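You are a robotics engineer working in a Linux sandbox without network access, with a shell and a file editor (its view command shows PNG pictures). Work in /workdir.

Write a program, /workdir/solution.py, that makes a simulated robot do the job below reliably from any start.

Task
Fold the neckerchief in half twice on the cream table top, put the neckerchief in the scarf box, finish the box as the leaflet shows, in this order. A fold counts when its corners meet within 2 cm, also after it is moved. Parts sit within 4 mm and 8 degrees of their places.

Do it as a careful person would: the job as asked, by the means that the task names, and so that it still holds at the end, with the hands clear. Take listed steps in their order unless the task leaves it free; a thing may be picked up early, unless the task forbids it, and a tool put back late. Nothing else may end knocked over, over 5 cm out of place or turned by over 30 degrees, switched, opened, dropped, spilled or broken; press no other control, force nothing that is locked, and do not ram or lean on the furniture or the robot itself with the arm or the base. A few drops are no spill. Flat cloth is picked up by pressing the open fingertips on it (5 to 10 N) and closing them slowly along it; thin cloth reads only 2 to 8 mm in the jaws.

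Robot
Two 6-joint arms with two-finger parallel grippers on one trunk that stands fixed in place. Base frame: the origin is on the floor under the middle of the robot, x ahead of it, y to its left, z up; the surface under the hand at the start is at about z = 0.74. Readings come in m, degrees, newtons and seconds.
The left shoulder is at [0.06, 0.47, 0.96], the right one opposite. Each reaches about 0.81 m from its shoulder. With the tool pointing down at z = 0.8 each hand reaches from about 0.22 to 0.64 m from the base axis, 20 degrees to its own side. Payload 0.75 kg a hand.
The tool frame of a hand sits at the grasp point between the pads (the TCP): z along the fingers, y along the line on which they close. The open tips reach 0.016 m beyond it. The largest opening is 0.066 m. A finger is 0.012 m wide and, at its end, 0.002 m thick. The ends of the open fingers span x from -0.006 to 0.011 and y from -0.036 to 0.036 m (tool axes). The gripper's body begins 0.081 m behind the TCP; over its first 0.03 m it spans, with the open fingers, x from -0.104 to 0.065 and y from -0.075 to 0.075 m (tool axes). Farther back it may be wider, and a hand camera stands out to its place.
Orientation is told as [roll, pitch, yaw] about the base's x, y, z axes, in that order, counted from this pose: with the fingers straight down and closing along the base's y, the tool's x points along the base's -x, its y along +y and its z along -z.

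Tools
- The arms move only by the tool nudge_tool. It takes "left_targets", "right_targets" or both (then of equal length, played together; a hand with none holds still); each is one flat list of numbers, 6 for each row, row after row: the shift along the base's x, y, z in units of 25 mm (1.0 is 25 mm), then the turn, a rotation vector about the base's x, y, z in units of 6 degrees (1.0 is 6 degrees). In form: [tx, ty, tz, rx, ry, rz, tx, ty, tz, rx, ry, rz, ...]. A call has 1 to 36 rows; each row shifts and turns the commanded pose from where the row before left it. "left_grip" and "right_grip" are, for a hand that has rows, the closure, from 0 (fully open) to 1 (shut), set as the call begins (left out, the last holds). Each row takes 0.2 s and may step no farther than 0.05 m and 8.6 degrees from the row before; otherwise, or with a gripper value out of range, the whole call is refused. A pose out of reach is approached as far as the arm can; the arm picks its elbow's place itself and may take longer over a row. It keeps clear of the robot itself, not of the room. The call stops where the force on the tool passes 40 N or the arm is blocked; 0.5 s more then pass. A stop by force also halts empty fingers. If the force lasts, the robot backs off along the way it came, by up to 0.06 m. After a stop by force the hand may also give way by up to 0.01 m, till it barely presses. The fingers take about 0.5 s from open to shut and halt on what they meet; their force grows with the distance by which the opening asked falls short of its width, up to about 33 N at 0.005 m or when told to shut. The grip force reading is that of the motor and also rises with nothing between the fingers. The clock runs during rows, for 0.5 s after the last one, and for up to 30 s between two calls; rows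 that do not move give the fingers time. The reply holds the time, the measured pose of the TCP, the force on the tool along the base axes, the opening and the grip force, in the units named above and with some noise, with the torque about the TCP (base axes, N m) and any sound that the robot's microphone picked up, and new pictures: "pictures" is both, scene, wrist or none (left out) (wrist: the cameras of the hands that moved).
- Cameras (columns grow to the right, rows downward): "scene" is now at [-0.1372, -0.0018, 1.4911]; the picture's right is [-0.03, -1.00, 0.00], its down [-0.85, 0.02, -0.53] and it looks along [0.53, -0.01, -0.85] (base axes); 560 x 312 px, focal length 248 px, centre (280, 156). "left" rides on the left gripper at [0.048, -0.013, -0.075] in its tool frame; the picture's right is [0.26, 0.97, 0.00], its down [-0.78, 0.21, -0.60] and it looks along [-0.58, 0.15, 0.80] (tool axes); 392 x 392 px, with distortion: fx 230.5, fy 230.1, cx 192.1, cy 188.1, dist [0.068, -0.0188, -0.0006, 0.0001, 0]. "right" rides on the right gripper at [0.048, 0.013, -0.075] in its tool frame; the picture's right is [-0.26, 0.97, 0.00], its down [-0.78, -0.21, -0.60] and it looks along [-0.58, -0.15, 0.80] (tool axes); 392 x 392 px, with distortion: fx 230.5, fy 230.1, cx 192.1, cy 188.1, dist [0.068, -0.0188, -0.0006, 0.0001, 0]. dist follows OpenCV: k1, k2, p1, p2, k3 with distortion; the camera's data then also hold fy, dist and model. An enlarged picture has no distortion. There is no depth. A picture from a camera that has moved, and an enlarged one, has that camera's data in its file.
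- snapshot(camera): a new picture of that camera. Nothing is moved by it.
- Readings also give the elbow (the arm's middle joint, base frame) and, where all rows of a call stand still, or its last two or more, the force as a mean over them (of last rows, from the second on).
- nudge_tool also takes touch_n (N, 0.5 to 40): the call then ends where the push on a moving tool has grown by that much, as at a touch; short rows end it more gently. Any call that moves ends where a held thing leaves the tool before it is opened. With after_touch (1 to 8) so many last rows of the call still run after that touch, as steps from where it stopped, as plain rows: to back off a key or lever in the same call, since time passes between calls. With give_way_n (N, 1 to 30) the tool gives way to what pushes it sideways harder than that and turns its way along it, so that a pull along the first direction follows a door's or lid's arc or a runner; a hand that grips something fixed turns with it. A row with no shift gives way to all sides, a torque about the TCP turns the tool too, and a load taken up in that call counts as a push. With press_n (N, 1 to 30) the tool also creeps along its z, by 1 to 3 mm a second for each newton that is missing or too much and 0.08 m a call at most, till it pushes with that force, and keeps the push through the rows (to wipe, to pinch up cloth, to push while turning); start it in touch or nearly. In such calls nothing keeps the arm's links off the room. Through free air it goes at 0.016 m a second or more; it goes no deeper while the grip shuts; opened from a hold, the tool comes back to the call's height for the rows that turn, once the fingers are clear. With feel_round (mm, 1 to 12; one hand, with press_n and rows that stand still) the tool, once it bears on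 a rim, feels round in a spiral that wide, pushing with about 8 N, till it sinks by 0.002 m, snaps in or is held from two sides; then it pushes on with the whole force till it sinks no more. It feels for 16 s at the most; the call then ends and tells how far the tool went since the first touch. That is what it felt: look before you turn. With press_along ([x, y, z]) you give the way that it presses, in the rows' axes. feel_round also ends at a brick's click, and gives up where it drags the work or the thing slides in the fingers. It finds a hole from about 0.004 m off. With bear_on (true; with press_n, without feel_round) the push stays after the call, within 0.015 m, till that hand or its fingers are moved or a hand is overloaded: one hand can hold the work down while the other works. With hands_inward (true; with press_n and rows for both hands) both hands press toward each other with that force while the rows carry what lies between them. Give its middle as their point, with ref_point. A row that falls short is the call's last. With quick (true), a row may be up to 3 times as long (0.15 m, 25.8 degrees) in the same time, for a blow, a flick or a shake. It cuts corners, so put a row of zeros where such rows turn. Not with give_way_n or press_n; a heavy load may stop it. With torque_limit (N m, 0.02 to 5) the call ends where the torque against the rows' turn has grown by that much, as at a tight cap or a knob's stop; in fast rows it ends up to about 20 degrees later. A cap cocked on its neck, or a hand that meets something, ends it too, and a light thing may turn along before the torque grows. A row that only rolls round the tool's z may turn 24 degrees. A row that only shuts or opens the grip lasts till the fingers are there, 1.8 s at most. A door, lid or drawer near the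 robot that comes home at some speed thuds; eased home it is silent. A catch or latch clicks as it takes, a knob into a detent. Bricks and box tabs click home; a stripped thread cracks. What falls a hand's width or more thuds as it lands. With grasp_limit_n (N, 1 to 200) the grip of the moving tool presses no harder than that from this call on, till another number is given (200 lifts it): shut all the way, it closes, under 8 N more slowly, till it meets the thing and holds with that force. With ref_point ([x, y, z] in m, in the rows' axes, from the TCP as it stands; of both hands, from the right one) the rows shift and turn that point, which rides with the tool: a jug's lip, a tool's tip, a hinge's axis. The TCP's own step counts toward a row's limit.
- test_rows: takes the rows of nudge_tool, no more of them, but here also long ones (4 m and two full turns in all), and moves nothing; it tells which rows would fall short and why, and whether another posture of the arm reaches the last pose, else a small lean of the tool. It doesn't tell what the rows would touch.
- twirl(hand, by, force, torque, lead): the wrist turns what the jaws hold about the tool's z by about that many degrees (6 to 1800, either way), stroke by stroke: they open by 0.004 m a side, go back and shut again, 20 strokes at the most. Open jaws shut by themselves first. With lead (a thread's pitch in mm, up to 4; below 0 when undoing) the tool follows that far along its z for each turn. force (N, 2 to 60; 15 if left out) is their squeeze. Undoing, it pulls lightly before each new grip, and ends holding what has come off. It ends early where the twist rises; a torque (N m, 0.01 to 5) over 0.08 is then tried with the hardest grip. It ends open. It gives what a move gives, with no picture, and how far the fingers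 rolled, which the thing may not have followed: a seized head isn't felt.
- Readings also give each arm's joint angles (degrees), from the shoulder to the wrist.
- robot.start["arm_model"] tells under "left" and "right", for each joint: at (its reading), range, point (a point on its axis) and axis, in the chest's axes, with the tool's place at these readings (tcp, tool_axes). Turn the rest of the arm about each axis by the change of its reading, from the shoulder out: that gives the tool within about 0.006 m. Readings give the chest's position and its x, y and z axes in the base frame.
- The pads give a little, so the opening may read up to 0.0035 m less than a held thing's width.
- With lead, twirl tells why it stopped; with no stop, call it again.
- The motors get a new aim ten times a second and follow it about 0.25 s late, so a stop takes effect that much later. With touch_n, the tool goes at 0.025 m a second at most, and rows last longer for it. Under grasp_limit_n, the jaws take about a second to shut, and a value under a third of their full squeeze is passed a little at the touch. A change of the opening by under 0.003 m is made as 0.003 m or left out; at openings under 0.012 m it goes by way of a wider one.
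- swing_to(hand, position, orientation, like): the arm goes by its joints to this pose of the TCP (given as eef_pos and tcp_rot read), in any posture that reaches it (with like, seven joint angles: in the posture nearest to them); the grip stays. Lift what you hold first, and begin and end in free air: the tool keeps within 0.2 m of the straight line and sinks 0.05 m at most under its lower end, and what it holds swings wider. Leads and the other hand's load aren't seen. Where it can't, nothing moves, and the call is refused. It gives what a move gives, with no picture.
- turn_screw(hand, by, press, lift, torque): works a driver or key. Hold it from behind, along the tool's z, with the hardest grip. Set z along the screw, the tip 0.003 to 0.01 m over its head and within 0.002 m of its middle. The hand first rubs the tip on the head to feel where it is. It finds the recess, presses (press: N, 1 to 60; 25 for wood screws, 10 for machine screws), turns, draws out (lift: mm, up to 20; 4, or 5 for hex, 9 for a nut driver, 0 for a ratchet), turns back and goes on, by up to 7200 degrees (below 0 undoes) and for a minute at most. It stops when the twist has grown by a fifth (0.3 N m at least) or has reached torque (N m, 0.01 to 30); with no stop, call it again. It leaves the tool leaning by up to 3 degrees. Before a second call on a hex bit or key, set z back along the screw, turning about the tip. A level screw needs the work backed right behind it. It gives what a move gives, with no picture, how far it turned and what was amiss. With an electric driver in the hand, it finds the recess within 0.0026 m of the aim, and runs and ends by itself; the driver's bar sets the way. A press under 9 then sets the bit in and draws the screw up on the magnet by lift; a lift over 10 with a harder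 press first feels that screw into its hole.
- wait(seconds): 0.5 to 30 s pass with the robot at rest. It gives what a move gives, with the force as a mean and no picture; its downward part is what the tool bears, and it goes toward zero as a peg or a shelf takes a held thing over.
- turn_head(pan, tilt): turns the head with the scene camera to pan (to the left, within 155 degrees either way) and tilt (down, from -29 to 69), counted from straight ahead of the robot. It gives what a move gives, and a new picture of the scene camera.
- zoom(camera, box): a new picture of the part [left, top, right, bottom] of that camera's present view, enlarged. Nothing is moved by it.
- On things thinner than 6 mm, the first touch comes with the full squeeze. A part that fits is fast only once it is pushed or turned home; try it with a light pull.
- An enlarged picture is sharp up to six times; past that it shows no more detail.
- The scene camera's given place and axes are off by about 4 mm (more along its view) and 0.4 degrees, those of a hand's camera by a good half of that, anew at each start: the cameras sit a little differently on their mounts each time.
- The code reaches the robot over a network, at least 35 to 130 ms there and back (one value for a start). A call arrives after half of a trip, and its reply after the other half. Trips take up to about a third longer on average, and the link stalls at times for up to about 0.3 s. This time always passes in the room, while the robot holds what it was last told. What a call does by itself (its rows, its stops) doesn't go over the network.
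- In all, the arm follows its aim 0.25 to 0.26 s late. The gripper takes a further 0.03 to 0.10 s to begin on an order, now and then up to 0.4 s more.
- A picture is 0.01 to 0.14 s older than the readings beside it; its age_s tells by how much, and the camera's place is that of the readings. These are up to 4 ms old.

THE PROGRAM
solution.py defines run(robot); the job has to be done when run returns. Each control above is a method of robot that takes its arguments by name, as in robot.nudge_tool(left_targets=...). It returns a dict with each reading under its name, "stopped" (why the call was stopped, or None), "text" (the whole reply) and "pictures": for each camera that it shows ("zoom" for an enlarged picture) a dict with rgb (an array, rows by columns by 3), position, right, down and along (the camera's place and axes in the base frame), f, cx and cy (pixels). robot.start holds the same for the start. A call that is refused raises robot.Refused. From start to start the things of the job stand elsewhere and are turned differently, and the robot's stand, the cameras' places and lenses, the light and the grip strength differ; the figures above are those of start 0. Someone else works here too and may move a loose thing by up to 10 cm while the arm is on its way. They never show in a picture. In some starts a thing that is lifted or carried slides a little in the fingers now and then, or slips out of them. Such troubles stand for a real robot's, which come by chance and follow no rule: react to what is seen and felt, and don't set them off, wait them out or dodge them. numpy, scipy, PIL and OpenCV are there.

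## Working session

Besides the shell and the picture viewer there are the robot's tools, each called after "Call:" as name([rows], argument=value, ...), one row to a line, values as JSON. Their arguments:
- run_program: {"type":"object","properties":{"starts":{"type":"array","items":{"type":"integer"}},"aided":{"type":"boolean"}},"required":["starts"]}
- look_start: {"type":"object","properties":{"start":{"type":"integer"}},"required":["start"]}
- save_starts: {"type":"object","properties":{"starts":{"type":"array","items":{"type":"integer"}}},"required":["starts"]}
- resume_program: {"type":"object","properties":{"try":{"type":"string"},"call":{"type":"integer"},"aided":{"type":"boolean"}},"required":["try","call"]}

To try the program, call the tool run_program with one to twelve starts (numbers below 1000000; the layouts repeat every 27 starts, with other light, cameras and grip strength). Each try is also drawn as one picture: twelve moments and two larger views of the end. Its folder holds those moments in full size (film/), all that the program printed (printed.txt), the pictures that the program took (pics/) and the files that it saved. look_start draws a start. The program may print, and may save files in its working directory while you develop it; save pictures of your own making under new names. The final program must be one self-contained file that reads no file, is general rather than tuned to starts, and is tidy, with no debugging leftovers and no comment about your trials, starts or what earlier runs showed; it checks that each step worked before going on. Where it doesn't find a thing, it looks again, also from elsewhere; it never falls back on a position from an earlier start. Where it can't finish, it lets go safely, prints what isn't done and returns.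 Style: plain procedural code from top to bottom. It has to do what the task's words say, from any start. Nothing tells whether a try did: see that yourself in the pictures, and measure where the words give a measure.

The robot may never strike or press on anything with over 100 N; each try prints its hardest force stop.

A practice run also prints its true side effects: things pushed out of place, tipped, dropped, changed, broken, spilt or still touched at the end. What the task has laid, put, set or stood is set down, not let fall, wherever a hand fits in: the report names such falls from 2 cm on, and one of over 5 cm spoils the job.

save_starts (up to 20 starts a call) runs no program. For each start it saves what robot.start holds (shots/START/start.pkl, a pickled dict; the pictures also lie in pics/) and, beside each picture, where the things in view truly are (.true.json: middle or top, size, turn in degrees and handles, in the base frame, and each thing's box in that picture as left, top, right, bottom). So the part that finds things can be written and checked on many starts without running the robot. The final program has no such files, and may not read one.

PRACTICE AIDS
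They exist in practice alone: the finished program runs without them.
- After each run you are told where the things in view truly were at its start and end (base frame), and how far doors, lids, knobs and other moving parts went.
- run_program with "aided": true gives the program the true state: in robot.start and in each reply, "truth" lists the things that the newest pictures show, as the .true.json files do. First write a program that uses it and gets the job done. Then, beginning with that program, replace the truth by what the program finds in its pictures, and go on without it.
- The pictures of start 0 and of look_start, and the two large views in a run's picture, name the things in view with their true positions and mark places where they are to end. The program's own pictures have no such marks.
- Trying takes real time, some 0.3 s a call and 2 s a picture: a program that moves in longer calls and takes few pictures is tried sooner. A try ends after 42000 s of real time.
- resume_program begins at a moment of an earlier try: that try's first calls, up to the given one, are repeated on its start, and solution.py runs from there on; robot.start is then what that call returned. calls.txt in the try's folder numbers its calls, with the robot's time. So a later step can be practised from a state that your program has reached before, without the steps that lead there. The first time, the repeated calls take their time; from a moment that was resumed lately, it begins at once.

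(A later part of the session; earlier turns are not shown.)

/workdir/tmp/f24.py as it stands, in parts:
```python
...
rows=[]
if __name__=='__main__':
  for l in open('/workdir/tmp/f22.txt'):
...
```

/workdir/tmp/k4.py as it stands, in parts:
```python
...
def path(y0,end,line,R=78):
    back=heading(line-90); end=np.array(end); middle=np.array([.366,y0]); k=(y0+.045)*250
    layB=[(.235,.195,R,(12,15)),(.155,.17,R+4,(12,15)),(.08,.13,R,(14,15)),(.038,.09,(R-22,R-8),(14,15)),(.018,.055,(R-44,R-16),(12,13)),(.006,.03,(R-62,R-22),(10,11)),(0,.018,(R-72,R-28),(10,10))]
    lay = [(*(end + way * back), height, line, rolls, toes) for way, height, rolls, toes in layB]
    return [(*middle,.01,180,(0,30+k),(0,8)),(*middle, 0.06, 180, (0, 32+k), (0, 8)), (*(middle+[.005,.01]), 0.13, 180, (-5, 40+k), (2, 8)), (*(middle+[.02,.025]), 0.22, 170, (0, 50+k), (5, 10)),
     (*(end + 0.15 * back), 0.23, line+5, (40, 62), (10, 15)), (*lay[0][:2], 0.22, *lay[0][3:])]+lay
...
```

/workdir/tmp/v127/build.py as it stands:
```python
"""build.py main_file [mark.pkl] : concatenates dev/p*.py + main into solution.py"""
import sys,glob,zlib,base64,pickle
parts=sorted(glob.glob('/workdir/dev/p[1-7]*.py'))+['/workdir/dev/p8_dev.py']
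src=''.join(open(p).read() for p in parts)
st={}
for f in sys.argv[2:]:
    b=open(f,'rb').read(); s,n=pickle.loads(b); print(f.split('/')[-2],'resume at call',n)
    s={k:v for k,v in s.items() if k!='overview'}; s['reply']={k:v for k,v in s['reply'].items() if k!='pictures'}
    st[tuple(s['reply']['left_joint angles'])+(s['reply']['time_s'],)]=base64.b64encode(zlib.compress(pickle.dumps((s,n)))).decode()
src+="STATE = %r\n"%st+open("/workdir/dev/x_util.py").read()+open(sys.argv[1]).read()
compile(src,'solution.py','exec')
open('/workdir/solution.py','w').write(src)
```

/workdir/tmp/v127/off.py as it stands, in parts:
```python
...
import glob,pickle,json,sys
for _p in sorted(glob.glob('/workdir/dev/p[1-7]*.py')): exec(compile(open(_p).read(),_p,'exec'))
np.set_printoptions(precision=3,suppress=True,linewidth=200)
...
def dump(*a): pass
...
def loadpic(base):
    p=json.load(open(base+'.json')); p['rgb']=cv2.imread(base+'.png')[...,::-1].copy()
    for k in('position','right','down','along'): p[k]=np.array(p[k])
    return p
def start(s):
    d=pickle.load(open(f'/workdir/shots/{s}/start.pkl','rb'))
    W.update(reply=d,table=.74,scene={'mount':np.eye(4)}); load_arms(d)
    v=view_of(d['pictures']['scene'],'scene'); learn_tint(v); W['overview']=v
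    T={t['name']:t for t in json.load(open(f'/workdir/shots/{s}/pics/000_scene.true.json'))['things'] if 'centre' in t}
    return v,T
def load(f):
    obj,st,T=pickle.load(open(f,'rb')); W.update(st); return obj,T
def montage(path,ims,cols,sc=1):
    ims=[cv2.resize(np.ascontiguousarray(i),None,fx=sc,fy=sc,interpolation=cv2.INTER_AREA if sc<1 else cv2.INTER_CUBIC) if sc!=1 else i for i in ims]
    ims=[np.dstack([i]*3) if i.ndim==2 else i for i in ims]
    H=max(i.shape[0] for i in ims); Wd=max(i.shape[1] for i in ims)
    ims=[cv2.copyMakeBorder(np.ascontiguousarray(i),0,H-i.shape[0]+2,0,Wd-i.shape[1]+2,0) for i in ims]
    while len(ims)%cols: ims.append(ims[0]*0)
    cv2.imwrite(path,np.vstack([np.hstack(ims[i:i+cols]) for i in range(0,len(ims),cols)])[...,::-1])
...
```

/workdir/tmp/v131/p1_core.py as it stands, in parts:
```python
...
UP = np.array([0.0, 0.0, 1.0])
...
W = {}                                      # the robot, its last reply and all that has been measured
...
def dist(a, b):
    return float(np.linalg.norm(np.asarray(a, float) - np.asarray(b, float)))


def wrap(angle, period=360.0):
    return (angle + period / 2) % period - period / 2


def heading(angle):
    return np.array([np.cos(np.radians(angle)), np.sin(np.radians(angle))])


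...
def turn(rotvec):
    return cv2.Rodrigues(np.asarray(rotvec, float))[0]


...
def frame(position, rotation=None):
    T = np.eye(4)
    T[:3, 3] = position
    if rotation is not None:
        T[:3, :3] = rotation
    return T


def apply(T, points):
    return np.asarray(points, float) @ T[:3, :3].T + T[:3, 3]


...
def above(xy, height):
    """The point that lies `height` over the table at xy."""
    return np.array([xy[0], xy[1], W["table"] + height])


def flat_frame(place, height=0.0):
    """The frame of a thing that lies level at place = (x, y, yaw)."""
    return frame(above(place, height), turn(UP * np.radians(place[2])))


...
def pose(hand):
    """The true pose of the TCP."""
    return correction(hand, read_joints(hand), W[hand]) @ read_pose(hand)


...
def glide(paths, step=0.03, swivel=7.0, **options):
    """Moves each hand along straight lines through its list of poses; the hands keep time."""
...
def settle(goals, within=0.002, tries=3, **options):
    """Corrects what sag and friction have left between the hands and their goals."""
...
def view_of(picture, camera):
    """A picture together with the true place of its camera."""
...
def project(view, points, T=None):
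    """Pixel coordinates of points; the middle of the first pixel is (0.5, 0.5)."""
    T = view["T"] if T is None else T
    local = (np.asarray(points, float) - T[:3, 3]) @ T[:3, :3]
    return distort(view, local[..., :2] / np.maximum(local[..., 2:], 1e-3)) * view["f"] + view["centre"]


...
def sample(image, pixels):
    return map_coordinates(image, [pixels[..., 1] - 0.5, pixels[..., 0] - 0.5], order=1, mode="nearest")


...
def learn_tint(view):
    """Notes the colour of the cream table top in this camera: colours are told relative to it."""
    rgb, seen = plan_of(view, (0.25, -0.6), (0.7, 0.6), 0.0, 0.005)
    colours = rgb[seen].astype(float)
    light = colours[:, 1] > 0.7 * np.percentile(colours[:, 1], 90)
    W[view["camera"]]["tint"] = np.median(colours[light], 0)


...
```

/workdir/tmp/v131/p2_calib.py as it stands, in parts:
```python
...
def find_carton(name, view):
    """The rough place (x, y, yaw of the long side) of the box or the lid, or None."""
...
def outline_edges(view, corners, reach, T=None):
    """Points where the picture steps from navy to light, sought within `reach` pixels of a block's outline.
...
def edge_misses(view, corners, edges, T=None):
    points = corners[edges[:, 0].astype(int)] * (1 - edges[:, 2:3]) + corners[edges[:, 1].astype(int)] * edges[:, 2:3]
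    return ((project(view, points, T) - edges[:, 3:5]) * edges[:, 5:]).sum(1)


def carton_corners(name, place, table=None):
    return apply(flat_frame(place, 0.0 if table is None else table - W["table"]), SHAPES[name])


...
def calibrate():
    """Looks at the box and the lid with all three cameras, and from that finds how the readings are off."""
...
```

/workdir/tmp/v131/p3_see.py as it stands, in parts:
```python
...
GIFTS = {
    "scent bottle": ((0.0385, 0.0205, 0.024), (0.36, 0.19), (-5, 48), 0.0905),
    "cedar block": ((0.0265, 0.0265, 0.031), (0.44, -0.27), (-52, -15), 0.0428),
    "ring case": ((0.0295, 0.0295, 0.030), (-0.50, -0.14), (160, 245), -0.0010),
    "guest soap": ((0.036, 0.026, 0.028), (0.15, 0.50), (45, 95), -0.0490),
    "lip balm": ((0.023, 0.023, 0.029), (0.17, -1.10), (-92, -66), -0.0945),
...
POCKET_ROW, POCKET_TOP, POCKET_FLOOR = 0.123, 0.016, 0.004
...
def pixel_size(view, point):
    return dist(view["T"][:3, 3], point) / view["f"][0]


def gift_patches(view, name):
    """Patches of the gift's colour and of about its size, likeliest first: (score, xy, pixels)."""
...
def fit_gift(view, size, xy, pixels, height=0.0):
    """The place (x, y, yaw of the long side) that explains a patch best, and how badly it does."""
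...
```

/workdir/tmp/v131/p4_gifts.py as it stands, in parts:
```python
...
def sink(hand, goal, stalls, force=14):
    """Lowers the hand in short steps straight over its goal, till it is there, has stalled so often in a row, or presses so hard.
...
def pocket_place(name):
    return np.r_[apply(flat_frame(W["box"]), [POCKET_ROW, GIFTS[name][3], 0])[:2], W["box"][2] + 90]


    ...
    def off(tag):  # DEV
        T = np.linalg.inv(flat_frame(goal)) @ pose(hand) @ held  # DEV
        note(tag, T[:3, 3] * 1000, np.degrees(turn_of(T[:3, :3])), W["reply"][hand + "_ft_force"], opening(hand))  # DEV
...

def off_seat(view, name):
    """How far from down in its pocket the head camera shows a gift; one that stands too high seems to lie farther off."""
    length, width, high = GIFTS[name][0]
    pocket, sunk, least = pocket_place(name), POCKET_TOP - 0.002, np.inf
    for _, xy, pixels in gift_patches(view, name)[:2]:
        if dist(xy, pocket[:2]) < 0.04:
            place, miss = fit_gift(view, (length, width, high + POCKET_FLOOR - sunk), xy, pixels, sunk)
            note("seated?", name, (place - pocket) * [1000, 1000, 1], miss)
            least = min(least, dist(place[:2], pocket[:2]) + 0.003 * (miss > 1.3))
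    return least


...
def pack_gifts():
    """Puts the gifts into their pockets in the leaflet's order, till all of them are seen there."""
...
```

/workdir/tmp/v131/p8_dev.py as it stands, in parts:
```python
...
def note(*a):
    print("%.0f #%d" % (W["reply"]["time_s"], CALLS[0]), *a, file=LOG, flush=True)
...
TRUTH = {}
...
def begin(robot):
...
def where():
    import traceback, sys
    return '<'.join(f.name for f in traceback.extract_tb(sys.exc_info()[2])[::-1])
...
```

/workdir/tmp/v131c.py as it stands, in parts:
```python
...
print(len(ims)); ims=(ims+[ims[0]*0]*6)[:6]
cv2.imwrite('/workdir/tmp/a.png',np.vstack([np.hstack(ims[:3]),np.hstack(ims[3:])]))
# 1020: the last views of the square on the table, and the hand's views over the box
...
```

```bash
cd /workdir; cat > tmp/pk.py <<'EOF'
import sys,os; sys.path.insert(0,'/workdir/dev'); sys.dont_write_bytecode=True
import off
from off import *
off.note=lambda *a:None
def num(f): return int(f.split('/')[-1].split('_')[0])
def pocket_views(d,last=400):
    """(number, box zoom, pocket zoom, scene) of every round of pack_gifts"""
    F={num(f):f[:-5] for f in glob.glob(d+'/pics/*.json') if not f.endswith('true.json')}; out=[]
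    for n in sorted(F)[-last:]:
        if F[n].endswith('scene') and F.get(n+1,'').endswith('zoom') and F.get(n+2,'').endswith('zoom'):
            a,b=(json.load(open(F[n+k]+'.json')) for k in (1,2))
            if b['f']>1100 and 400<a['f']<900: out.append((n+2,F[n+1],F[n+2],F[n]))
    return out
def setup(d,item):
    W.clear(); W.update(table=.74,scene={'mount':np.eye(4)})
    first=sorted(glob.glob(d+'/pics/*_scene.json'),key=num)[1][:-5]
    learn_tint(view_of(loadpic(first),'scene'))
    wide=view_of(loadpic(item[3]),'scene'); view=view_of(loadpic(item[1]),'scene')
    place=CACHE.get(d)
    if place is None: place=find_carton('box',wide)
    for reach in (25,12,5,3):
        e=outline_edges(view,carton_corners('box',place),reach)
        x=least_squares(lambda p:np.r_[edge_misses(view,carton_corners('box',p[:3],p[3]),e),(p[3]-.74)/.01*reach/3],[*place,W['table']],loss='soft_l1',f_scale=reach/8,x_scale=[1e-3,1e-3,.3,1e-3]).x
        place=x[:3]; W['table']=x[3]
    CACHE[d]=W['box']=place
    return view_of(loadpic(item[2]),'scene')
CACHE={}
def crop(v,name,half=.028,n=150):
    c=above(pocket_place(name),.025); p=project(v,c); r=half/pixel_size(v,c)
    g=np.linspace(-r,r,n,dtype=np.float32); X,Y=np.meshgrid(g+p[0]-.5,g+p[1]-.5)
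    return cv2.remap(v['rgb'],X.astype(np.float32),Y.astype(np.float32),cv2.INTER_CUBIC)
def level_fit(view,name):
    length,width,high=GIFTS[name][0]; pocket,sunk=pocket_place(name),POCKET_TOP-.002; best=None
    for _,xy,pixels in gift_patches(view,name)[:2]:
        if dist(xy,pocket[:2])<.04:
            place,miss=fit_gift(view,(length,width,high+POCKET_FLOOR-sunk),xy,pixels,sunk)
            o=dist(place[:2],pocket[:2])
            if best is None or o<best[0]: best=o,miss,wrap(place[2]-pocket[2],90),pixels
    return best
if __name__=='__main__':
    ims=[];data=[]
    for d in sorted(glob.glob('/workdir/runs/131_start*')):
        P=pocket_views(d)
        if not P or '1021' in d: continue
        v=setup(d,P[-1]); print(d[-4:],len(P),P[-1][0],'f %d'%v['f'][0],end=' | ')
        row=[]
        for name in GIFTS:
            b=level_fit(v,name); print('%.1f %.2f %3d'%(b[0]*1000,b[1],b[2]),end=' | '); a=crop(v,name,n=130); row.append(a)
        print(); cv2.putText(row[0],d[-4:],(2,12),0,.45,(255,255,0),1); ims.append(np.vstack(row))
        data.append((d[-4:],v,dict(W)))
    montage('/workdir/tmp/a.png',ims,11); pickle.dump(data,open('/workdir/tmp/pk131.pkl','wb'))
EOF
time python3 tmp/pk.py
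```

```text
1000 15 826 f 1417 | 0.4 0.75  -1 | 1.1 0.74   0 | 1.0 0.95  -1 | 0.8 0.74  -1 | 0.8 0.63   3 | 
1002 10 2206 f 1450 | 1.5 0.90  -2 | 1.0 0.64   0 | 1.3 1.03  -2 | 0.5 0.56   0 | 0.7 0.63   0 | 
1005 8 813 f 1472 | 1.4 0.77  -3 | 1.7 0.70   0 | 0.8 0.65   0 | 1.6 0.69  -2 | 0.8 0.50  -1 | 
1007 9 1574 f 1149 | 1.4 0.82   0 | 0.8 0.76   0 | 1.7 0.70  -1 | 1.2 0.66   0 | 0.7 0.51   2 | 
1009 10 971 f 1239 | 0.7 0.68  -1 | 1.0 0.68   3 | 1.2 1.05  -2 | 1.3 0.52  -1 | 0.7 0.41   1 | 
1012 9 2614 f 1318 | 0.8 0.79  -1 | 2.1 0.56   1 | 0.1 0.85   1 | 1.3 1.04   2 | 1.0 0.33   0 | 
1014 10 1016 f 1351 | 0.4 0.80  -2 | 1.0 0.72   1 | 1.3 0.82  -2 | 0.4 0.56  -1 | 0.9 0.46   0 | 
1016 10 2226 f 1245 | 2.1 0.76   0 | 1.4 0.48   3 | 2.1 0.82  -3 | 0.6 0.36   1 | 0.8 0.34   0 | 
1019 12 1586 f 1391 | 0.4 0.76  -2 | 1.2 0.75   0 | 1.2 0.82  -2 | 0.8 0.58  -2 | 0.7 0.31   0 | 
1020 9 773 f 1207 | 0.6 1.06   0 | 0.7 0.80   2 | 2.0 0.72  -3 | 0.1 0.51   2 | 0.9 0.42   0 | 
1024 8 1258 f 1436 | 1.0 0.94  -2 | 1.2 0.70   1 | 0.3 0.64  -1 | 0.4 0.40   0 | 0.8 0.39   0 | 
real	0m6.703s
user	0m6.445s
sys	0m0.309s
```

View /workdir/tmp/a.png

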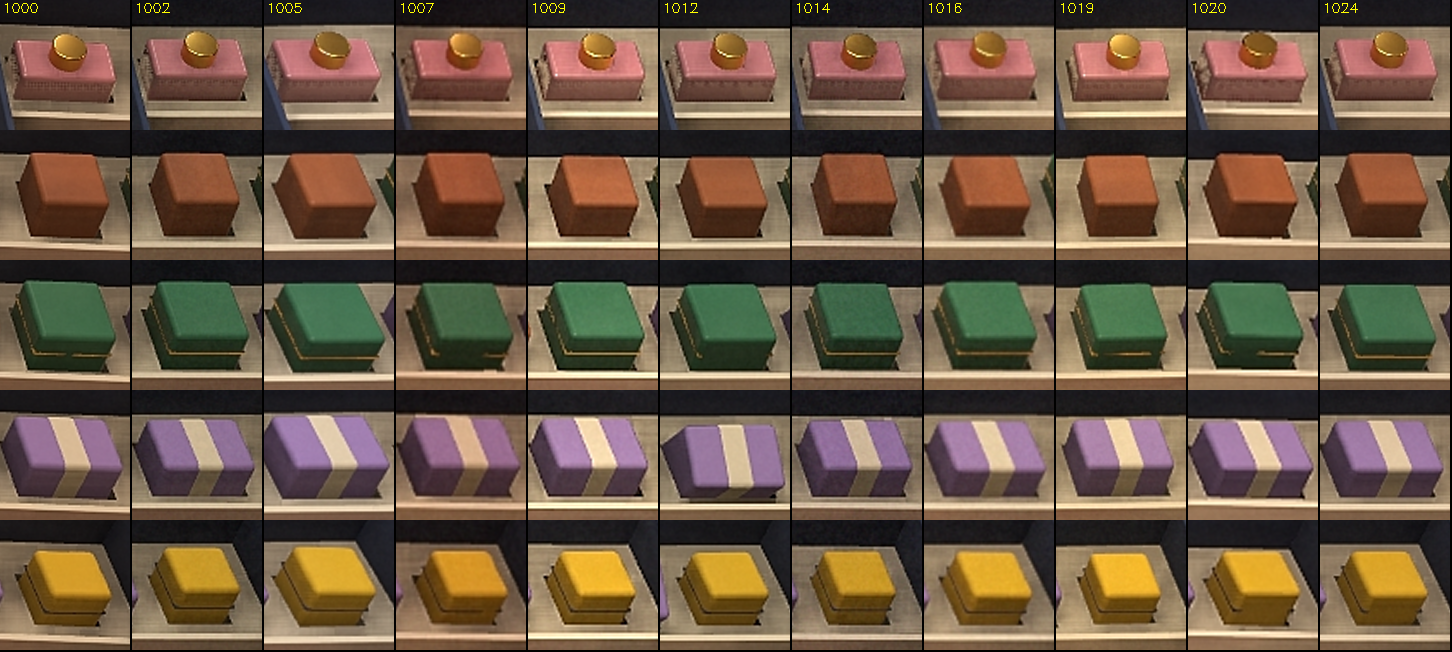

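```bash
cd /workdir; cat > tmp/pk2.py <<'EOF'
import sys; sys.path.insert(0,'/workdir/tmp'); sys.dont_write_bytecode=True
from pk import *
from multiprocessing import Pool
def one(d):
    try:
        P=pocket_views(d,170)
        for item in P[::-1][:2]:
            v=setup(d,item); F={n:level_fit(v,n) for n in GIFTS}
            if sum(b is not None for b in F.values())>=3:
                v.pop('edges',None); v.pop('colour',None); return d.split('/')[-1].replace('start',''),v,dict(W)
    except Exception as e: return None
D=[d for d in sorted(glob.glob('/workdir/runs/1[123]*_start*')) if len(os.listdir(d+'/pics'))>200] 
print(len(D))
with Pool(2) as p: R=[r for r in p.map(one,D,1) if r]
pickle.dump(R,open('/workdir/tmp/pkall.pkl','wb')); print(len(R),[r[0] for r in R])
EOF
sed -i "s/if len(os.listdir(d+'\/pics'))>200/if os.path.isdir(d+'\/pics') and len(os.listdir(d+'\/pics'))>200/" tmp/pk2.py
time OMP_NUM_THREADS=1 timeout 100 python3 tmp/pk2.py
cat > tmp/pk3.py <<'EOF'
import sys; sys.path.insert(0,'/workdir/tmp'); sys.dont_write_bytecode=True
from pk import *
from scipy.ndimage import median_filter
R=pickle.load(open('/workdir/tmp/pkall.pkl','rb')); out=[]
for tag,v,st in R:
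    W.clear(); W.update(st)
    for name in GIFTS:
        length,width,high=GIFTS[name][0]; pocket,sunk=pocket_place(name),POCKET_TOP-.002
        for _,xy,pixels in gift_patches(v,name)[:2]:
            if dist(xy,pocket[:2])<.04:
                place,miss=fit_gift(v,(length,width,high+POCKET_FLOOR-sunk),xy,pixels,sunk); o=dist(place[:2],pocket[:2])
                if o>.012: continue
                s=np.arange(-.014,.0141,.0005); T=flat_frame([*place[:2],W['box'][2]],high+POCKET_FLOOR)
                pts=np.array([[[-width/2-min(k,0),a*length,-max(k,0)] for a in (-.36,-.32,-.28,-.24,.24,.28,.32,.36)] for k in s])
                prof=sample(v['colour'][2],project(v,apply(T,pts))).mean(1)
                out.append((tag,name,o,miss,prof,crop(v,name,n=110)))
pickle.dump(out,open('/workdir/tmp/prof.pkl','wb'))
import itertools
im=np.full((330,1500,3),255,np.uint8)
for k,name in enumerate(GIFTS):
    cv2.line(im,(k*300+150,0),(k*300+150,330),(200,200,200),1)
    for tag,n,o,miss,p,_ in out:
        if n==name:
            q=p-np.median(p[10:22]); cv2.polylines(im,[np.c_[k*300+10+np.arange(57)*5,100-q*160].astype(np.int32)],False,(0,0,255) if tag=='131_1012' else (0,160,0) if o>.003 else (90,90,90),1)
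cv2.imwrite('/workdir/tmp/a.png',im); print(len(out))
EOF
time python3 tmp/pk3.py
```

```text
120
51 ['118_41', '118_44', '118_52', '119_31', '119_45', '119_50', '124_67', '124_79', '124_80', '125_108', '125_109', '125_110', '125_111', '125_112', '125_113', '125_114', '125_115', '125_116', '125_117', '125_130', '125_133', '126_118', '126_119', '126_120', '126_121', '126_122', '126_123', '126_124', '126_125', '126_126', '126_127', '126_128', '126_129', '127_131', '127_132', '127_135', '127_136', '127_138', '127_140', '127_141', '131_1000', '131_1002', '131_1005', '131_1007', '131_1009', '131_1012', '131_1014', '131_1016', '131_1019', '131_1020', '131_1024']
253
real	0m18.885s
user	0m35.016s
sys	0m0.720s

real	0m16.744s
user	0m16.724s
sys	0m0.296s
```

View /workdir/tmp/a.png

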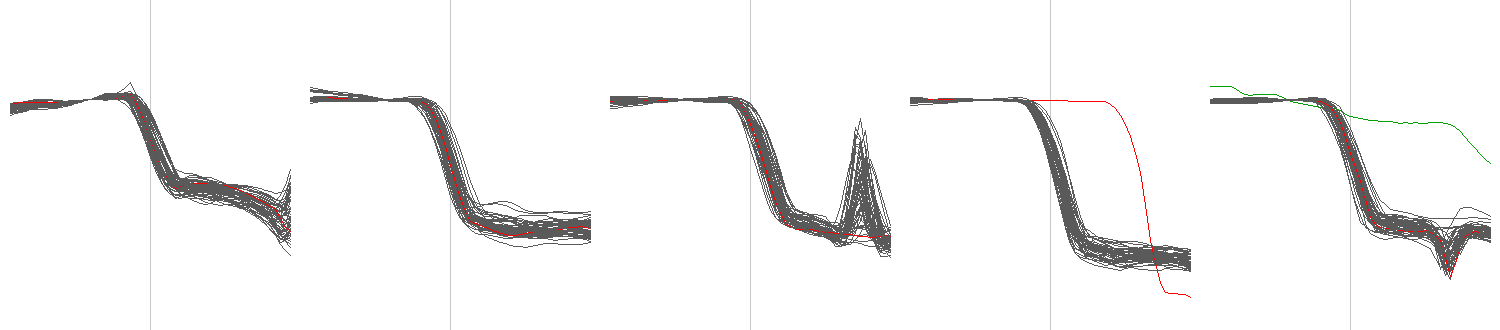

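```bash
cd /workdir; grep -n "PATIENCE" dev/p*.py; grep -n -A4 "def allowed" dev/p*.py; cat dev/ed.py
python3 -B - <<'EOF'
import sys; sys.path.insert(0,'dev')
import pickle,numpy as np
O=pickle.load(open('tmp/prof.pkl','rb'))
f=np.array([o[4][24]-o[4][33] for o in O]); k=np.argsort(f)[:6]; print([(O[i][0],O[i][1],round(float(f[i]),2),round(O[i][2]*1000,1)) for i in k])
p='dev/p4_gifts.py'; s=open(p).read()
old='def off_seat(view, name):\n'
new='''def sits_level(view, name, xy):
    """Whether the light top of a gift in its pocket meets the darker front where it should. A tilt hardly changes the outline."""
    length, width, high = GIFTS[name][0]
    T = flat_frame([*xy, W["box"][2]], POCKET_FLOOR + high)
    edge = np.array([[-width / 2, side * share * length, 0] for side in (-1, 1) for share in (0.24, 0.28, 0.32, 0.36)])
    top, front = (sample(view["colour"][2], project(view, apply(T, edge + by))).mean() for by in ([0.002, 0, 0], [0, 0, -0.0025]))
    return top - front > 0.22


'''+old
assert s.count(old)==1; s=s.replace(old,new)
old='0.003 * (miss > 1.3))'; assert s.count(old)==1
s=s.replace(old,'0.003 * (miss > 1.3 or not sits_level(view, name, place[:2])))')
open(p,'w').write(s)
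EOF
cat > dev/m_w.py <<'EOF'
_off_seat,_push_home,_sits_level=off_seat,push_home,sits_level
def sits_level(view,name,xy):
    r=_sits_level(view,name,xy); note('LEVEL',name,r); return r
def off_seat(view,name):
    if name!='guest soap': return 0.0
    view.pop('edges',None); dump('seat',{k:v for k,v in view.items() if k!='colour'}); t=TRUTH.get(name,{}); note('TRUE',{k:v for k,v in t.items() if k not in('name','box','size')})
    o=_off_seat(view,name)
    return 0.0 if W['reply']['time_s']>400 else o
WEDGED=[0]
def push_home(hand,held,goal,rim,home):
    if WEDGED[0]: return _push_home(hand,held,goal,rim,home)
    WEDGED[0]=1; ahead_=np.append(heading(W['box'][2]),0); R=turn(-np.cross(UP,ahead_)*np.radians(27))
    def seat(up):
        T=flat_frame(goal,.0099); return frame(T[:3,3]+.0045*ahead_+up*UP,R@T[:3,:3])@np.linalg.inv(held)
    for up in (.04,.03,.022): glide({hand:[seat(up)]},step=.008,rest=1)
    settle({hand:seat(.018)},.001)
    sink(hand,seat(-.001),3,14); note('WEDGE',(pose(hand)-seat(0))[:3,3]*1000)
    return True
def run(robot):
    try:
        begin(robot); calibrate(); pack_gifts(); note('DONE')
    except Exception as e: note('EXC',repr(e)[:200],where())
    raise RuntimeError('partial test only')
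EOF
python3 -B dev/build.py dev/m_w.py; grep -n "def ahead" -A4 dev/p*.py; grep -n "def cloth_middle" -A4 dev/p*.py
python3 -B - <<'EOF'
import json
for s in range(27):
    T={t['name']:t for t in json.load(open(f'/workdir/shots/{s}/pics/000_scene.true.json'))['things'] if 'centre' in t}
    if 'guest soap' in T: print(s,[round(x,2) for x in T['guest soap']['centre'][:2]],end='; ')
EOF
```

```text
dev/p7b_fold.py:314:PATIENCE = 7000                             # seconds after which no more folding is begun
dev/p7b_fold.py:319:    return np.interp(W["reply"]["time_s"] / PATIENCE, (0.65, 0.95), (at_first, at_last))
dev/p7c_job.py:207:            if W["reply"]["time_s"] > PATIENCE and step not in (second_fold, box_square):
dev/p7b_fold.py:317:def allowed(at_first, at_last):
dev/p7b_fold.py-318-    """A limit that keeps a margin while there is time to fold anew."""
dev/p7b_fold.py-319-    return np.interp(W["reply"]["time_s"] / PATIENCE, (0.65, 0.95), (at_first, at_last))
dev/p7b_fold.py-320-
dev/p7b_fold.py-321-
def sub(path,pairs):
    path='/workdir/dev/'+path; s=open(path).read()
    for a,b in pairs:
        if isinstance(a,tuple):
            i=s.index(a[0]); j=s.index(a[1],i) if a[1] else len(s); s=s[:i]+b+s[j:]
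        else:
            assert a in s,a; s=s.replace(a,b)
    open(path,'w').write(s)
[('131_1012', 'guest soap', 0.01, 1.3), ('118_41', 'lip balm', 0.08, 6.8), ('127_135', 'ring case', 0.34, 1.0), ('126_129', 'ring case', 0.35, 2.3), ('131_1020', 'ring case', 0.39, 2.0), ('126_120', 'ring case', 0.4, 0.9)]
dev/p7b_fold.py:9:def ahead():
dev/p7b_fold.py-10-    """How much farther off than usual the table begins."""
dev/p7b_fold.py-11-    return max(W["near"] - 0.222, 0.0)
dev/p7b_fold.py-12-
dev/p7b_fold.py-13-
dev/p6_print.py:160:def cloth_middle():
dev/p6_print.py-161-    """The y on which the cloth is spread: between box and lid, and as nearly ahead of the robot as can be."""
dev/p6_print.py-162-    low, high = free_lane(0.23)
dev/p6_print.py-163-    return float(np.clip(0.0, low, high) if low < high else (low + high) / 2)
dev/p6_print.py-164-
0 [0.57, -0.12]; 1 [0.64, -0.38]; 2 [0.61, -0.23]; 3 [0.66, -0.32]; 4 [0.38, -0.05]; 5 [0.58, -0.31]; 6 [0.6, -0.23]; 7 [0.55, -0.2]; 8 [0.57, -0.15]; 9 [0.62, -0.31]; 10 [0.38, -0.19]; 11 [0.63, -0.35]; 12 [0.68, -0.18]; 13 [0.64, -0.4]; 14 [0.61, -0.29]; 15 [0.52, -0.16]; 16 [0.64, -0.21]; 17 [0.64, -0.23]; 18 [0.64, -0.11]; 19 [0.58, -0.19]; 20 [0.61, -0.32]; 21 [0.58, -0.13]; 22 [0.62, -0.24]; 23 [0.6, -0.42]; 24 [0.61, -0.12]; 25 [0.65, -0.19]; 26 [0.6, -0.29]; 
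```

Call:
run_program(starts=[0,4,7,8,15,19], aided=true)

```text
start 0: the program crashed; ended at 147 s after 109 calls; force stops 0; side effects: none; picture: runs/132_start0/film.png
truly, at the start (base frame, m): neckerchief middle [0.467, 0.0, 0.759], its own corners [[0.483, 0.082, 0.741], [0.401, -0.006, 0.741], [0.448, -0.144, 0.741], [0.556, -0.004, 0.741]], 22% lying open; scarf box top [0.359, -0.385, 0.744], turned -90.0 degrees; scarf box lid middle [0.422, 0.461, 0.766], turned -96.0 degrees; scent bottle middle [0.715, 0.154, 0.756], turned -11.0 degrees; cedar block middle [0.626, 0.424, 0.755], turned 90.0 degrees; ring case middle [0.594, 0.254, 0.755], turned 81.0 degrees; guest soap middle [0.575, -0.12, 0.754], turned 78.0 degrees; lip balm middle [0.613, -0.399, 0.754], turned -33.0 degrees; scarf box middle [0.39, -0.385, 0.76], turned -90.0 degrees
truly, at the end (base frame, m): neckerchief middle [0.467, 0.0, 0.759], its own corners [[0.483, 0.082, 0.741], [0.401, -0.006, 0.741], [0.448, -0.144, 0.741], [0.556, -0.004, 0.741]], 22% lying open; cream table top top [0.56, 0.0, 0.74], turned -90.0 degrees; scarf box top [0.358, -0.384, 0.744], turned -90.0 degrees; scarf box lid middle [0.422, 0.461, 0.766], turned -96.0 degrees; scent bottle middle [0.715, 0.154, 0.756], turned -11.0 degrees; cedar block middle [0.626, 0.424, 0.755], turned 90.0 degrees; ring case middle [0.594, 0.254, 0.755], turned 81.0 degrees; guest soap middle [0.512, -0.433, 0.758], turned 91.0 degrees; lip balm middle [0.613, -0.399, 0.754], turned -33.0 degrees; scarf box middle [0.389, -0.384, 0.76], turned -90.0 degrees
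Traceback (most recent call last):
  File "solution.py", line 2971, in run
    raise RuntimeError('partial test only')
RuntimeError: partial test only

start 4: the program crashed; ended at 205 s after 149 calls; force stops 0; side effects: none; picture: runs/132_start4/film.png
truly, at the start (base frame, m): neckerchief middle [0.447, 0.159, 0.759], its own corners [[0.431, 0.244, 0.741], [0.391, 0.153, 0.741], [0.406, -0.017, 0.741], [0.509, 0.177, 0.741]], 27% lying open; cream table top top [0.56, 0.1, 0.74], turned -90.0 degrees; scarf box top [0.36, -0.285, 0.744], turned -90.0 degrees; scarf box lid middle [0.432, 0.501, 0.766], turned -84.0 degrees; scent bottle middle [0.682, 0.542, 0.756], turned -42.0 degrees; cedar block middle [0.743, 0.293, 0.755], turned 9.0 degrees; ring case middle [0.47, 0.294, 0.755], turned 60.0 degrees; guest soap middle [0.376, -0.054, 0.754], turned -178.0 degrees; lip balm middle [0.645, -0.189, 0.754], turned 58.0 degrees; scarf box middle [0.39, -0.285, 0.76], turned -90.0 degrees
truly, at the end (base frame, m): neckerchief middle [0.447, 0.159, 0.759], its own corners [[0.431, 0.244, 0.741], [0.391, 0.153, 0.741], [0.406, -0.017, 0.741], [0.509, 0.177, 0.741]], 27% lying open; scarf box top [0.361, -0.285, 0.744], turned -90.0 degrees; scarf box lid middle [0.432, 0.501, 0.766], turned -84.0 degrees; scent bottle middle [0.682, 0.542, 0.756], turned -42.0 degrees; cedar block middle [0.743, 0.293, 0.755], turned 9.0 degrees; ring case middle [0.47, 0.294, 0.755], turned 60.0 degrees; guest soap middle [0.515, -0.333, 0.758], turned 90.0 degrees; lip balm middle [0.645, -0.189, 0.754], turned 58.0 degrees
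Traceback (most recent call last):
  File "solution.py", line 2971, in run
    raise RuntimeError('partial test only')
RuntimeError: partial test only

start 7: the program crashed; ended at 251 s after 191 calls; force stops 0; side effects: none; picture: runs/132_start7/film.png
truly, at the start (base frame, m): neckerchief middle [0.444, -0.026, 0.758], its own corners [[0.457, 0.071, 0.741], [0.377, -0.013, 0.741], [0.404, -0.171, 0.741], [0.536, -0.028, 0.741]], 26% lying open; cream table top top [0.56, 0.0, 0.74], turned -90.0 degrees; scarf box top [0.359, -0.385, 0.744], turned -90.0 degrees; scarf box lid middle [0.383, 0.35, 0.766], turned -87.0 degrees; scent bottle middle [0.638, 0.102, 0.756], turned -154.0 degrees; cedar block middle [0.718, 0.218, 0.755], turned -161.0 degrees; ring case middle [0.487, 0.581, 0.755], turned 26.0 degrees; guest soap middle [0.547, -0.199, 0.754], turned -62.0 degrees; lip balm middle [0.581, -0.369, 0.754], turned -113.0 degrees; scarf box middle [0.39, -0.385, 0.76], turned -90.0 degrees
truly, at the end (base frame, m): neckerchief middle [0.444, -0.026, 0.758], its own corners [[0.457, 0.071, 0.741], [0.377, -0.013, 0.741], [0.404, -0.171, 0.741], [0.536, -0.028, 0.741]], 26% lying open; cream table top top [0.56, 0.0, 0.74], turned -90.0 degrees; scarf box top [0.344, -0.384, 0.744], turned -91.0 degrees; scarf box lid middle [0.383, 0.35, 0.766], turned -87.0 degrees; scent bottle middle [0.638, 0.102, 0.756], turned -154.0 degrees; cedar block middle [0.718, 0.218, 0.755], turned -161.0 degrees; ring case middle [0.487, 0.581, 0.755], turned 26.0 degrees; guest soap middle [0.496, -0.436, 0.758], turned -91.0 degrees; lip balm middle [0.581, -0.369, 0.754], turned -113.0 degrees; scarf box middle [0.374, -0.385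, 0.76], turned -91.0 degrees
Traceback (most recent call last):
  File "solution.py", line 2971, in run
    raise RuntimeError('partial test only')
RuntimeError: partial test only

start 8: the program crashed; ended at 340 s after 247 calls; force stops 0; side effects: none; picture: runs/132_start8/film.png
truly, at the start (base frame, m): neckerchief middle [0.487, -0.034, 0.759], its own corners [[0.471, 0.055, 0.741], [0.434, -0.062, 0.741], [0.464, -0.208, 0.741], [0.537, 0.018, 0.741]], 23% lying open; scarf box top [0.359, -0.385, 0.744], turned -90.0 degrees; scarf box lid middle [0.419, 0.438, 0.766], turned -28.0 degrees; scent bottle middle [0.529, 0.194, 0.756], turned -71.0 degrees; cedar block middle [0.693, 0.355, 0.755], turned -64.0 degrees; ring case middle [0.338, 0.018, 0.755], turned 37.0 degrees; guest soap middle [0.572, -0.153, 0.754], turned 88.0 degrees; lip balm middle [0.665, -0.444, 0.754], turned -176.0 degrees; folded shorts middle [0.339, 1.111, 0.78], turned -90.0 degrees; folded shorts middle [0.34, 1.118, 0.764], turned -89.0 degrees; folded shorts middle [0.347, 1.118, 0.748], turned -91.0 degrees
truly, at the end (base frame, m): neckerchief middle [0.461, -0.086, 0.757], its own corners [[0.493, 0.016, 0.741], [0.389, -0.046, 0.741], [0.412, -0.185, 0.742], [0.529, -0.092, 0.741]], 23% lying open; cream table top top [0.56, 0.0, 0.74], turned -90.0 degrees; scarf box top [0.359, -0.385, 0.744], turned -90.0 degrees; scarf box lid middle [0.419, 0.438, 0.766], turned -28.0 degrees; scent bottle middle [0.529, 0.194, 0.756], turned -71.0 degrees; cedar block middle [0.693, 0.355, 0.755], turned -64.0 degrees; ring case middle [0.338, 0.018, 0.755], turned 37.0 degrees; guest soap middle [0.511, -0.436, 0.758], turned -91.0 degrees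; lip balm middle [0.665, -0.444, 0.754], turned -176.0 degrees; scarf box middle [0.389, -0.385, 0.76], turned -90.0 degrees
Traceback (most recent call last):
  File "solution.py", line 2971, in run
    raise RuntimeError('partial test only')
RuntimeError: partial test only

start 15: the program crashed; ended at 202 s after 155 calls; force stops 0; side effects: none; picture: runs/132_start15/film.png
truly, at the start (base frame, m): neckerchief middle [0.437, 0.029, 0.759], its own corners [[0.438, 0.132, 0.741], [0.373, 0.028, 0.741], [0.452, -0.103, 0.741], [0.558, 0.083, 0.743]], 27% lying open; cream table top top [0.56, 0.05, 0.74], turned -90.0 degrees; scarf box top [0.359, -0.335, 0.744], turned -90.0 degrees; scarf box lid middle [0.415, 0.435, 0.766], turned -88.0 degrees; scent bottle middle [0.398, 0.218, 0.756], turned -70.0 degrees; cedar block middle [0.664, 0.464, 0.755], turned 72.0 degrees; ring case middle [0.766, 0.46, 0.755], turned 128.0 degrees; guest soap middle [0.523, -0.16, 0.754], turned 43.0 degrees; lip balm middle [0.639, 0.057, 0.754], turned 124.0 degrees; scarf box middle [0.39, -0.335, 0.76], turned -90.0 degrees
truly, at the end (base frame, m): neckerchief middle [0.437, 0.029, 0.759], its own corners [[0.438, 0.132, 0.741], [0.373, 0.028, 0.741], [0.452, -0.103, 0.741], [0.558, 0.083, 0.743]], 27% lying open; cream table top top [0.56, 0.05, 0.74], turned -90.0 degrees; scarf box top [0.353, -0.335, 0.744], turned -90.0 degrees; scarf box lid middle [0.415, 0.435, 0.766], turned -88.0 degrees; scent bottle middle [0.398, 0.218, 0.756], turned -70.0 degrees; cedar block middle [0.664, 0.464, 0.755], turned 72.0 degrees; ring case middle [0.766, 0.46, 0.755], turned 128.0 degrees; guest soap middle [0.506, -0.385, 0.758], turned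 90.0 degrees; lip balm middle [0.639, 0.057, 0.754], turned 124.0 degrees
Traceback (most recent call last):
  File "solution.py", line 2971, in run
    raise RuntimeError('partial test only')
RuntimeError: partial test only

start 19: the program crashed; ended at 194 s after 151 calls; force stops 0; side effects: none; picture: runs/132_start19/film.png
truly, at the start (base frame, m): neckerchief middle [0.389, -0.093, 0.758], its own corners [[0.377, -0.002, 0.741], [0.346, -0.112, 0.741], [0.334, -0.251, 0.741], [0.467, -0.023, 0.741]], 25% lying open; cream table top top [0.56, -0.05, 0.74], turned -90.0 degrees; scarf box top [0.359, -0.435, 0.744], turned -90.0 degrees; scarf box lid middle [0.416, 0.382, 0.766], turned -80.0 degrees; scent bottle middle [0.715, 0.47, 0.756], turned -85.0 degrees; cedar block middle [0.382, 0.162, 0.755], turned -165.0 degrees; ring case middle [0.647, 0.144, 0.755], turned 137.0 degrees; guest soap middle [0.582, -0.187, 0.754], turned -100.0 degrees; lip balm middle [0.594, -0.357, 0.754], turned -74.0 degrees; scarf box middle [0.39, -0.435, 0.76], turned -90.0 degrees
truly, at the end (base frame, m): neckerchief middle [0.389, -0.093, 0.758], its own corners [[0.377, -0.002, 0.741], [0.346, -0.112, 0.741], [0.334, -0.251, 0.741], [0.467, -0.023, 0.741]], 25% lying open; cream table top top [0.56, -0.05, 0.74], turned -90.0 degrees; scarf box top [0.36, -0.435, 0.744], turned -90.0 degrees; scarf box lid middle [0.416, 0.382, 0.766], turned -80.0 degrees; scent bottle middle [0.715, 0.47, 0.756], turned -85.0 degrees; cedar block middle [0.382, 0.162, 0.755], turned -165.0 degrees; ring case middle [0.647, 0.144, 0.755], turned 137.0 degrees; guest soap middle [0.514, -0.485, 0.758], turned -90.0 degrees; lip balm middle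 [0.594, -0.357, 0.754], turned -74.0 degrees; scarf box middle [0.39, -0.435, 0.76], turned -90.0 degrees
Traceback (most recent call last):
  File "solution.py", line 2971, in run
    raise RuntimeError('partial test only')
RuntimeError: partial test only
```

```bash
cd /workdir; cp tmp/final_131.py solution.py; for s in 0 4 7 8 15 19; do echo "== $s"; grep -E "WEDGE|LEVEL|seated|GIFT|TRUE|pressed|TROUBLE|EXC|DONE|~~|righting" runs/132_start$s/log.txt | sed -e "s/guest soap//; s/'//g" | cut -c1-130; done
cat > tmp/pk4.py <<'EOF'
import sys; sys.path.insert(0,'/workdir/tmp'); sys.dont_write_bytecode=True
from pk import *
ims=[]
for s in (0,4,7,8,15,19):
    row=[]
    for f in sorted(glob.glob('/workdir/runs/132_start%d/*_seat.pkl'%s))[1:]:
        v,T=load(f); a=crop(v,'guest soap',n=130); cv2.putText(a,'%d %s'%(s,f.split('/')[-1][:3]),(2,12),0,.45,(255,255,0),1); row.append(a)
    ims+=(row+[row[0]*0]*8)[:8]
montage('/workdir/tmp/a.png',ims,8)
EOF
python3 tmp/pk4.py
```

```text
== 0
30 #23 TRUE {centre: [0.575, -0.12, 0.754], yaw: 78.0, tilt: 0, foot_top_z: [0.74, 0.768]}
30 #23 GIFT  forward_gift
84 #53 TRUE {centre: [0.405, -0.201, 0.754], yaw: 45.0, tilt: 0, foot_top_z: [0.74, 0.768]}
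84 #53 GIFT  forward_gift
121 #83 WEDGE [ 1.045  0.686 -0.681]
127 #90 TRUE {centre: [0.508, -0.433, 0.761], yaw: 90.0, tilt: 24, foot_top_z: [0.743, 0.779]}
127 #90 seated?  [-1.23   0.176  2.494] 1.1821215176314959
127 #90 LEVEL  False
127 #90 GIFT  press_down
143 #103 pressed down  [ 0.037 -0.843  1.758]
147 #109 TRUE {centre: [0.512, -0.433, 0.758], yaw: 91.0, tilt: 0, foot_top_z: [0.744, 0.772]}
147 #109 seated?  [0.382 0.918 1.216] 0.5534492387754909
147 #109 LEVEL  True
147 #109 DONE
== 4
31 #23 TRUE {centre: [0.376, -0.054, 0.754], yaw: -178.0, tilt: 0, foot_top_z: [0.74, 0.768]}
31 #23 GIFT  forward_gift
87 #56 WEDGE [ 2.143  0.78  -0.738]
94 #63 TRUE {centre: [0.513, -0.332, 0.762], yaw: 90.0, tilt: 30, foot_top_z: [0.743, 0.78]}
94 #63 seated?  [-1.949 -0.145  4.302] 0.9500779768358233
94 #63 LEVEL  False
94 #63 GIFT  press_down
109 #74 pressed down  [ 1.235 -0.851  8.886]
114 #80 TRUE {centre: [0.514, -0.332, 0.762], yaw: 90.0, tilt: 30, foot_top_z: [0.743, 0.78]}
114 #80 seated?  [-1.411 -0.118  4.338] 0.9548809068862968
114 #80 LEVEL  False
114 #80 GIFT  pull_out
155 #110 TRUE {centre: [0.422, -0.094, 0.754], yaw: 135.0, tilt: 0, foot_top_z: [0.74, 0.768]}
155 #110 GIFT  forward_gift
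204 #149 TRUE {centre: [0.515, -0.333, 0.758], yaw: 90.0, tilt: 0, foot_top_z: [0.744, 0.772]}
204 #149 seated?  [ 0.578  0.427 -1.435] 0.525421321987386
204 #149 LEVEL  True
204 #149 DONE
== 7
30 #23 TRUE {centre: [0.547, -0.199, 0.754], yaw: -62.0, tilt: 0, foot_top_z: [0.74, 0.768]}
30 #23 GIFT  forward_gift
81 #55 WEDGE [ 0.792 -0.723 -1.042]
88 #62 TRUE {centre: [0.508, -0.434, 0.761], yaw: -90.0, tilt: 24, foot_top_z: [0.743, 0.779]}
88 #62 seated?  [-0.805 -1.087  2.854] 1.1798079155182668
88 #62 LEVEL  False
88 #62 GIFT  press_down
103 #74 pressed down  [-0.716  0.541  5.701]
108 #80 TRUE {centre: [0.51, -0.434, 0.761], yaw: -90.0, tilt: 23, foot_top_z: [0.743, 0.779]}
108 #80 seated?  [-0.652 -0.696  2.587] 1.1354738416361663
108 #80 LEVEL  False
108 #80 GIFT  pull_out
146 #108 TRUE {centre: [0.323, -0.194, 0.754], yaw: -45.0, tilt: 0, foot_top_z: [0.74, 0.768]}
146 #108 GIFT  forward_gift
208 #155 TRUE {centre: [0.317, -0.199, 0.754], yaw: -45.0, tilt: 0, foot_top_z: [0.74, 0.768]}
208 #155 GIFT  forward_gift
250 #191 TRUE {centre: [0.496, -0.436, 0.758], yaw: -91.0, tilt: 0, foot_top_z: [0.744, 0.772]}
250 #191 seated?  [-0.322 -0.047  0.329] 0.44539254331584965
250 #191 LEVEL  True
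250 #191 DONE
== 8
29 #23 TRUE {centre: [0.572, -0.153, 0.754], yaw: 88.0, tilt: 0, foot_top_z: [0.74, 0.768]}
29 #23 GIFT  forward_gift
88 #55 TRUE {centre: [0.385, -0.201, 0.754], yaw: 135.0, tilt: 0, foot_top_z: [0.74, 0.768]}
88 #55 GIFT  forward_gift
135 #88 TRUE {centre: [0.563, -0.204, 0.754], yaw: 135.0, tilt: 0, foot_top_z: [0.74, 0.768]}
135 #88 GIFT  forward_gift
179 #119 TRUE {centre: [0.303, -0.18, 0.754], yaw: 44.0, tilt: 0, foot_top_z: [0.74, 0.768]}
179 #119 GIFT  forward_gift
224 #153 WEDGE [ 1.422 -0.005  0.359]
230 #160 TRUE {centre: [0.511, -0.435, 0.761], yaw: -90.0, tilt: 23, foot_top_z: [0.743, 0.779]}
230 #160 seated?  [-1.402 -1.434  3.445] 1.292550174015103
230 #160 LEVEL  False
230 #160 GIFT  press_down
246 #172 pressed down  [1.187 0.159 6.157]
251 #178 TRUE {centre: [0.512, -0.435, 0.761], yaw: -90.0, tilt: 22, foot_top_z: [0.743, 0.779]}
251 #178 seated?  [-1.216 -1.319  3.056] 1.28394605707196
251 #178 LEVEL  False
251 #178 GIFT  pull_out
293 #210 TRUE {centre: [0.308, -0.173, 0.754], yaw: -45.0, tilt: 0, foot_top_z: [0.74, 0.768]}
293 #210 GIFT  forward_gift
339 #247 TRUE {centre: [0.511, -0.436, 0.758], yaw: -91.0, tilt: 0, foot_top_z: [0.744, 0.772]}
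339 #247 seated?  [-0.46  -0.431  1.435] 0.6292232993696365
339 #247 LEVEL  True
339 #247 DONE
== 15
31 #23 TRUE {centre: [0.523, -0.16, 0.754], yaw: 43.0, tilt: 0, foot_top_z: [0.74, 0.768]}
31 #23 GIFT  forward_gift
88 #58 WEDGE [1.688 0.872 0.363]
94 #65 TRUE {centre: [0.51, -0.384, 0.761], yaw: 90.0, tilt: 23, foot_top_z: [0.743, 0.779]}
94 #65 seated?  [-1.483 -0.428  3.326] 1.0948834665609655
94 #65 LEVEL  False
94 #65 GIFT  press_down
108 #76 pressed down  [-0.05   1.366  8.713]
113 #82 TRUE {centre: [0.51, -0.384, 0.761], yaw: 90.0, tilt: 22, foot_top_z: [0.743, 0.779]}
113 #82 seated?  [-1.415 -0.518  3.144] 1.0251864126735342
113 #82 LEVEL  False
113 #82 GIFT  pull_out
154 #115 TRUE {centre: [0.338, -0.151, 0.754], yaw: 134.0, tilt: 0, foot_top_z: [0.74, 0.768]}
154 #115 GIFT  forward_gift
201 #155 TRUE {centre: [0.506, -0.385, 0.758], yaw: 90.0, tilt: 0, foot_top_z: [0.744, 0.772]}
201 #155 seated?  [ 0.252  0.571 -0.681] 0.5938592129856978
201 #155 LEVEL  True
201 #155 DONE
== 19
29 #23 TRUE {centre: [0.582, -0.187, 0.754], yaw: -100.0, tilt: 0, foot_top_z: [0.74, 0.768]}
29 #23 GIFT  forward_gift
83 #54 WEDGE [ 1.05  -1.2   -1.013]
89 #61 TRUE {centre: [0.511, -0.485, 0.761], yaw: -90.0, tilt: 27, foot_top_z: [0.743, 0.78]}
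89 #61 seated?  [-1.567 -1.142  2.188] 1.457482239923036
89 #61 GIFT  press_down
104 #73 pressed down  [0.975 1.151 6.196]
108 #79 TRUE {centre: [0.512, -0.485, 0.761], yaw: -90.0, tilt: 22, foot_top_z: [0.743, 0.779]}
108 #79 seated?  [ 0.343 -1.508  2.798] 1.372930449910794
108 #79 GIFT  pull_out
146 #110 TRUE {centre: [0.526, -0.245, 0.754], yaw: -45.0, tilt: 0, foot_top_z: [0.74, 0.768]}
146 #110 GIFT  forward_gift
193 #151 TRUE {centre: [0.514, -0.485, 0.758], yaw: -90.0, tilt: 0, foot_top_z: [0.744, 0.772]}
193 #151 seated?  [ 2.393 -0.338 -0.999] 0.9275714847737886
193 #151 LEVEL  True
193 #151 DONE
```

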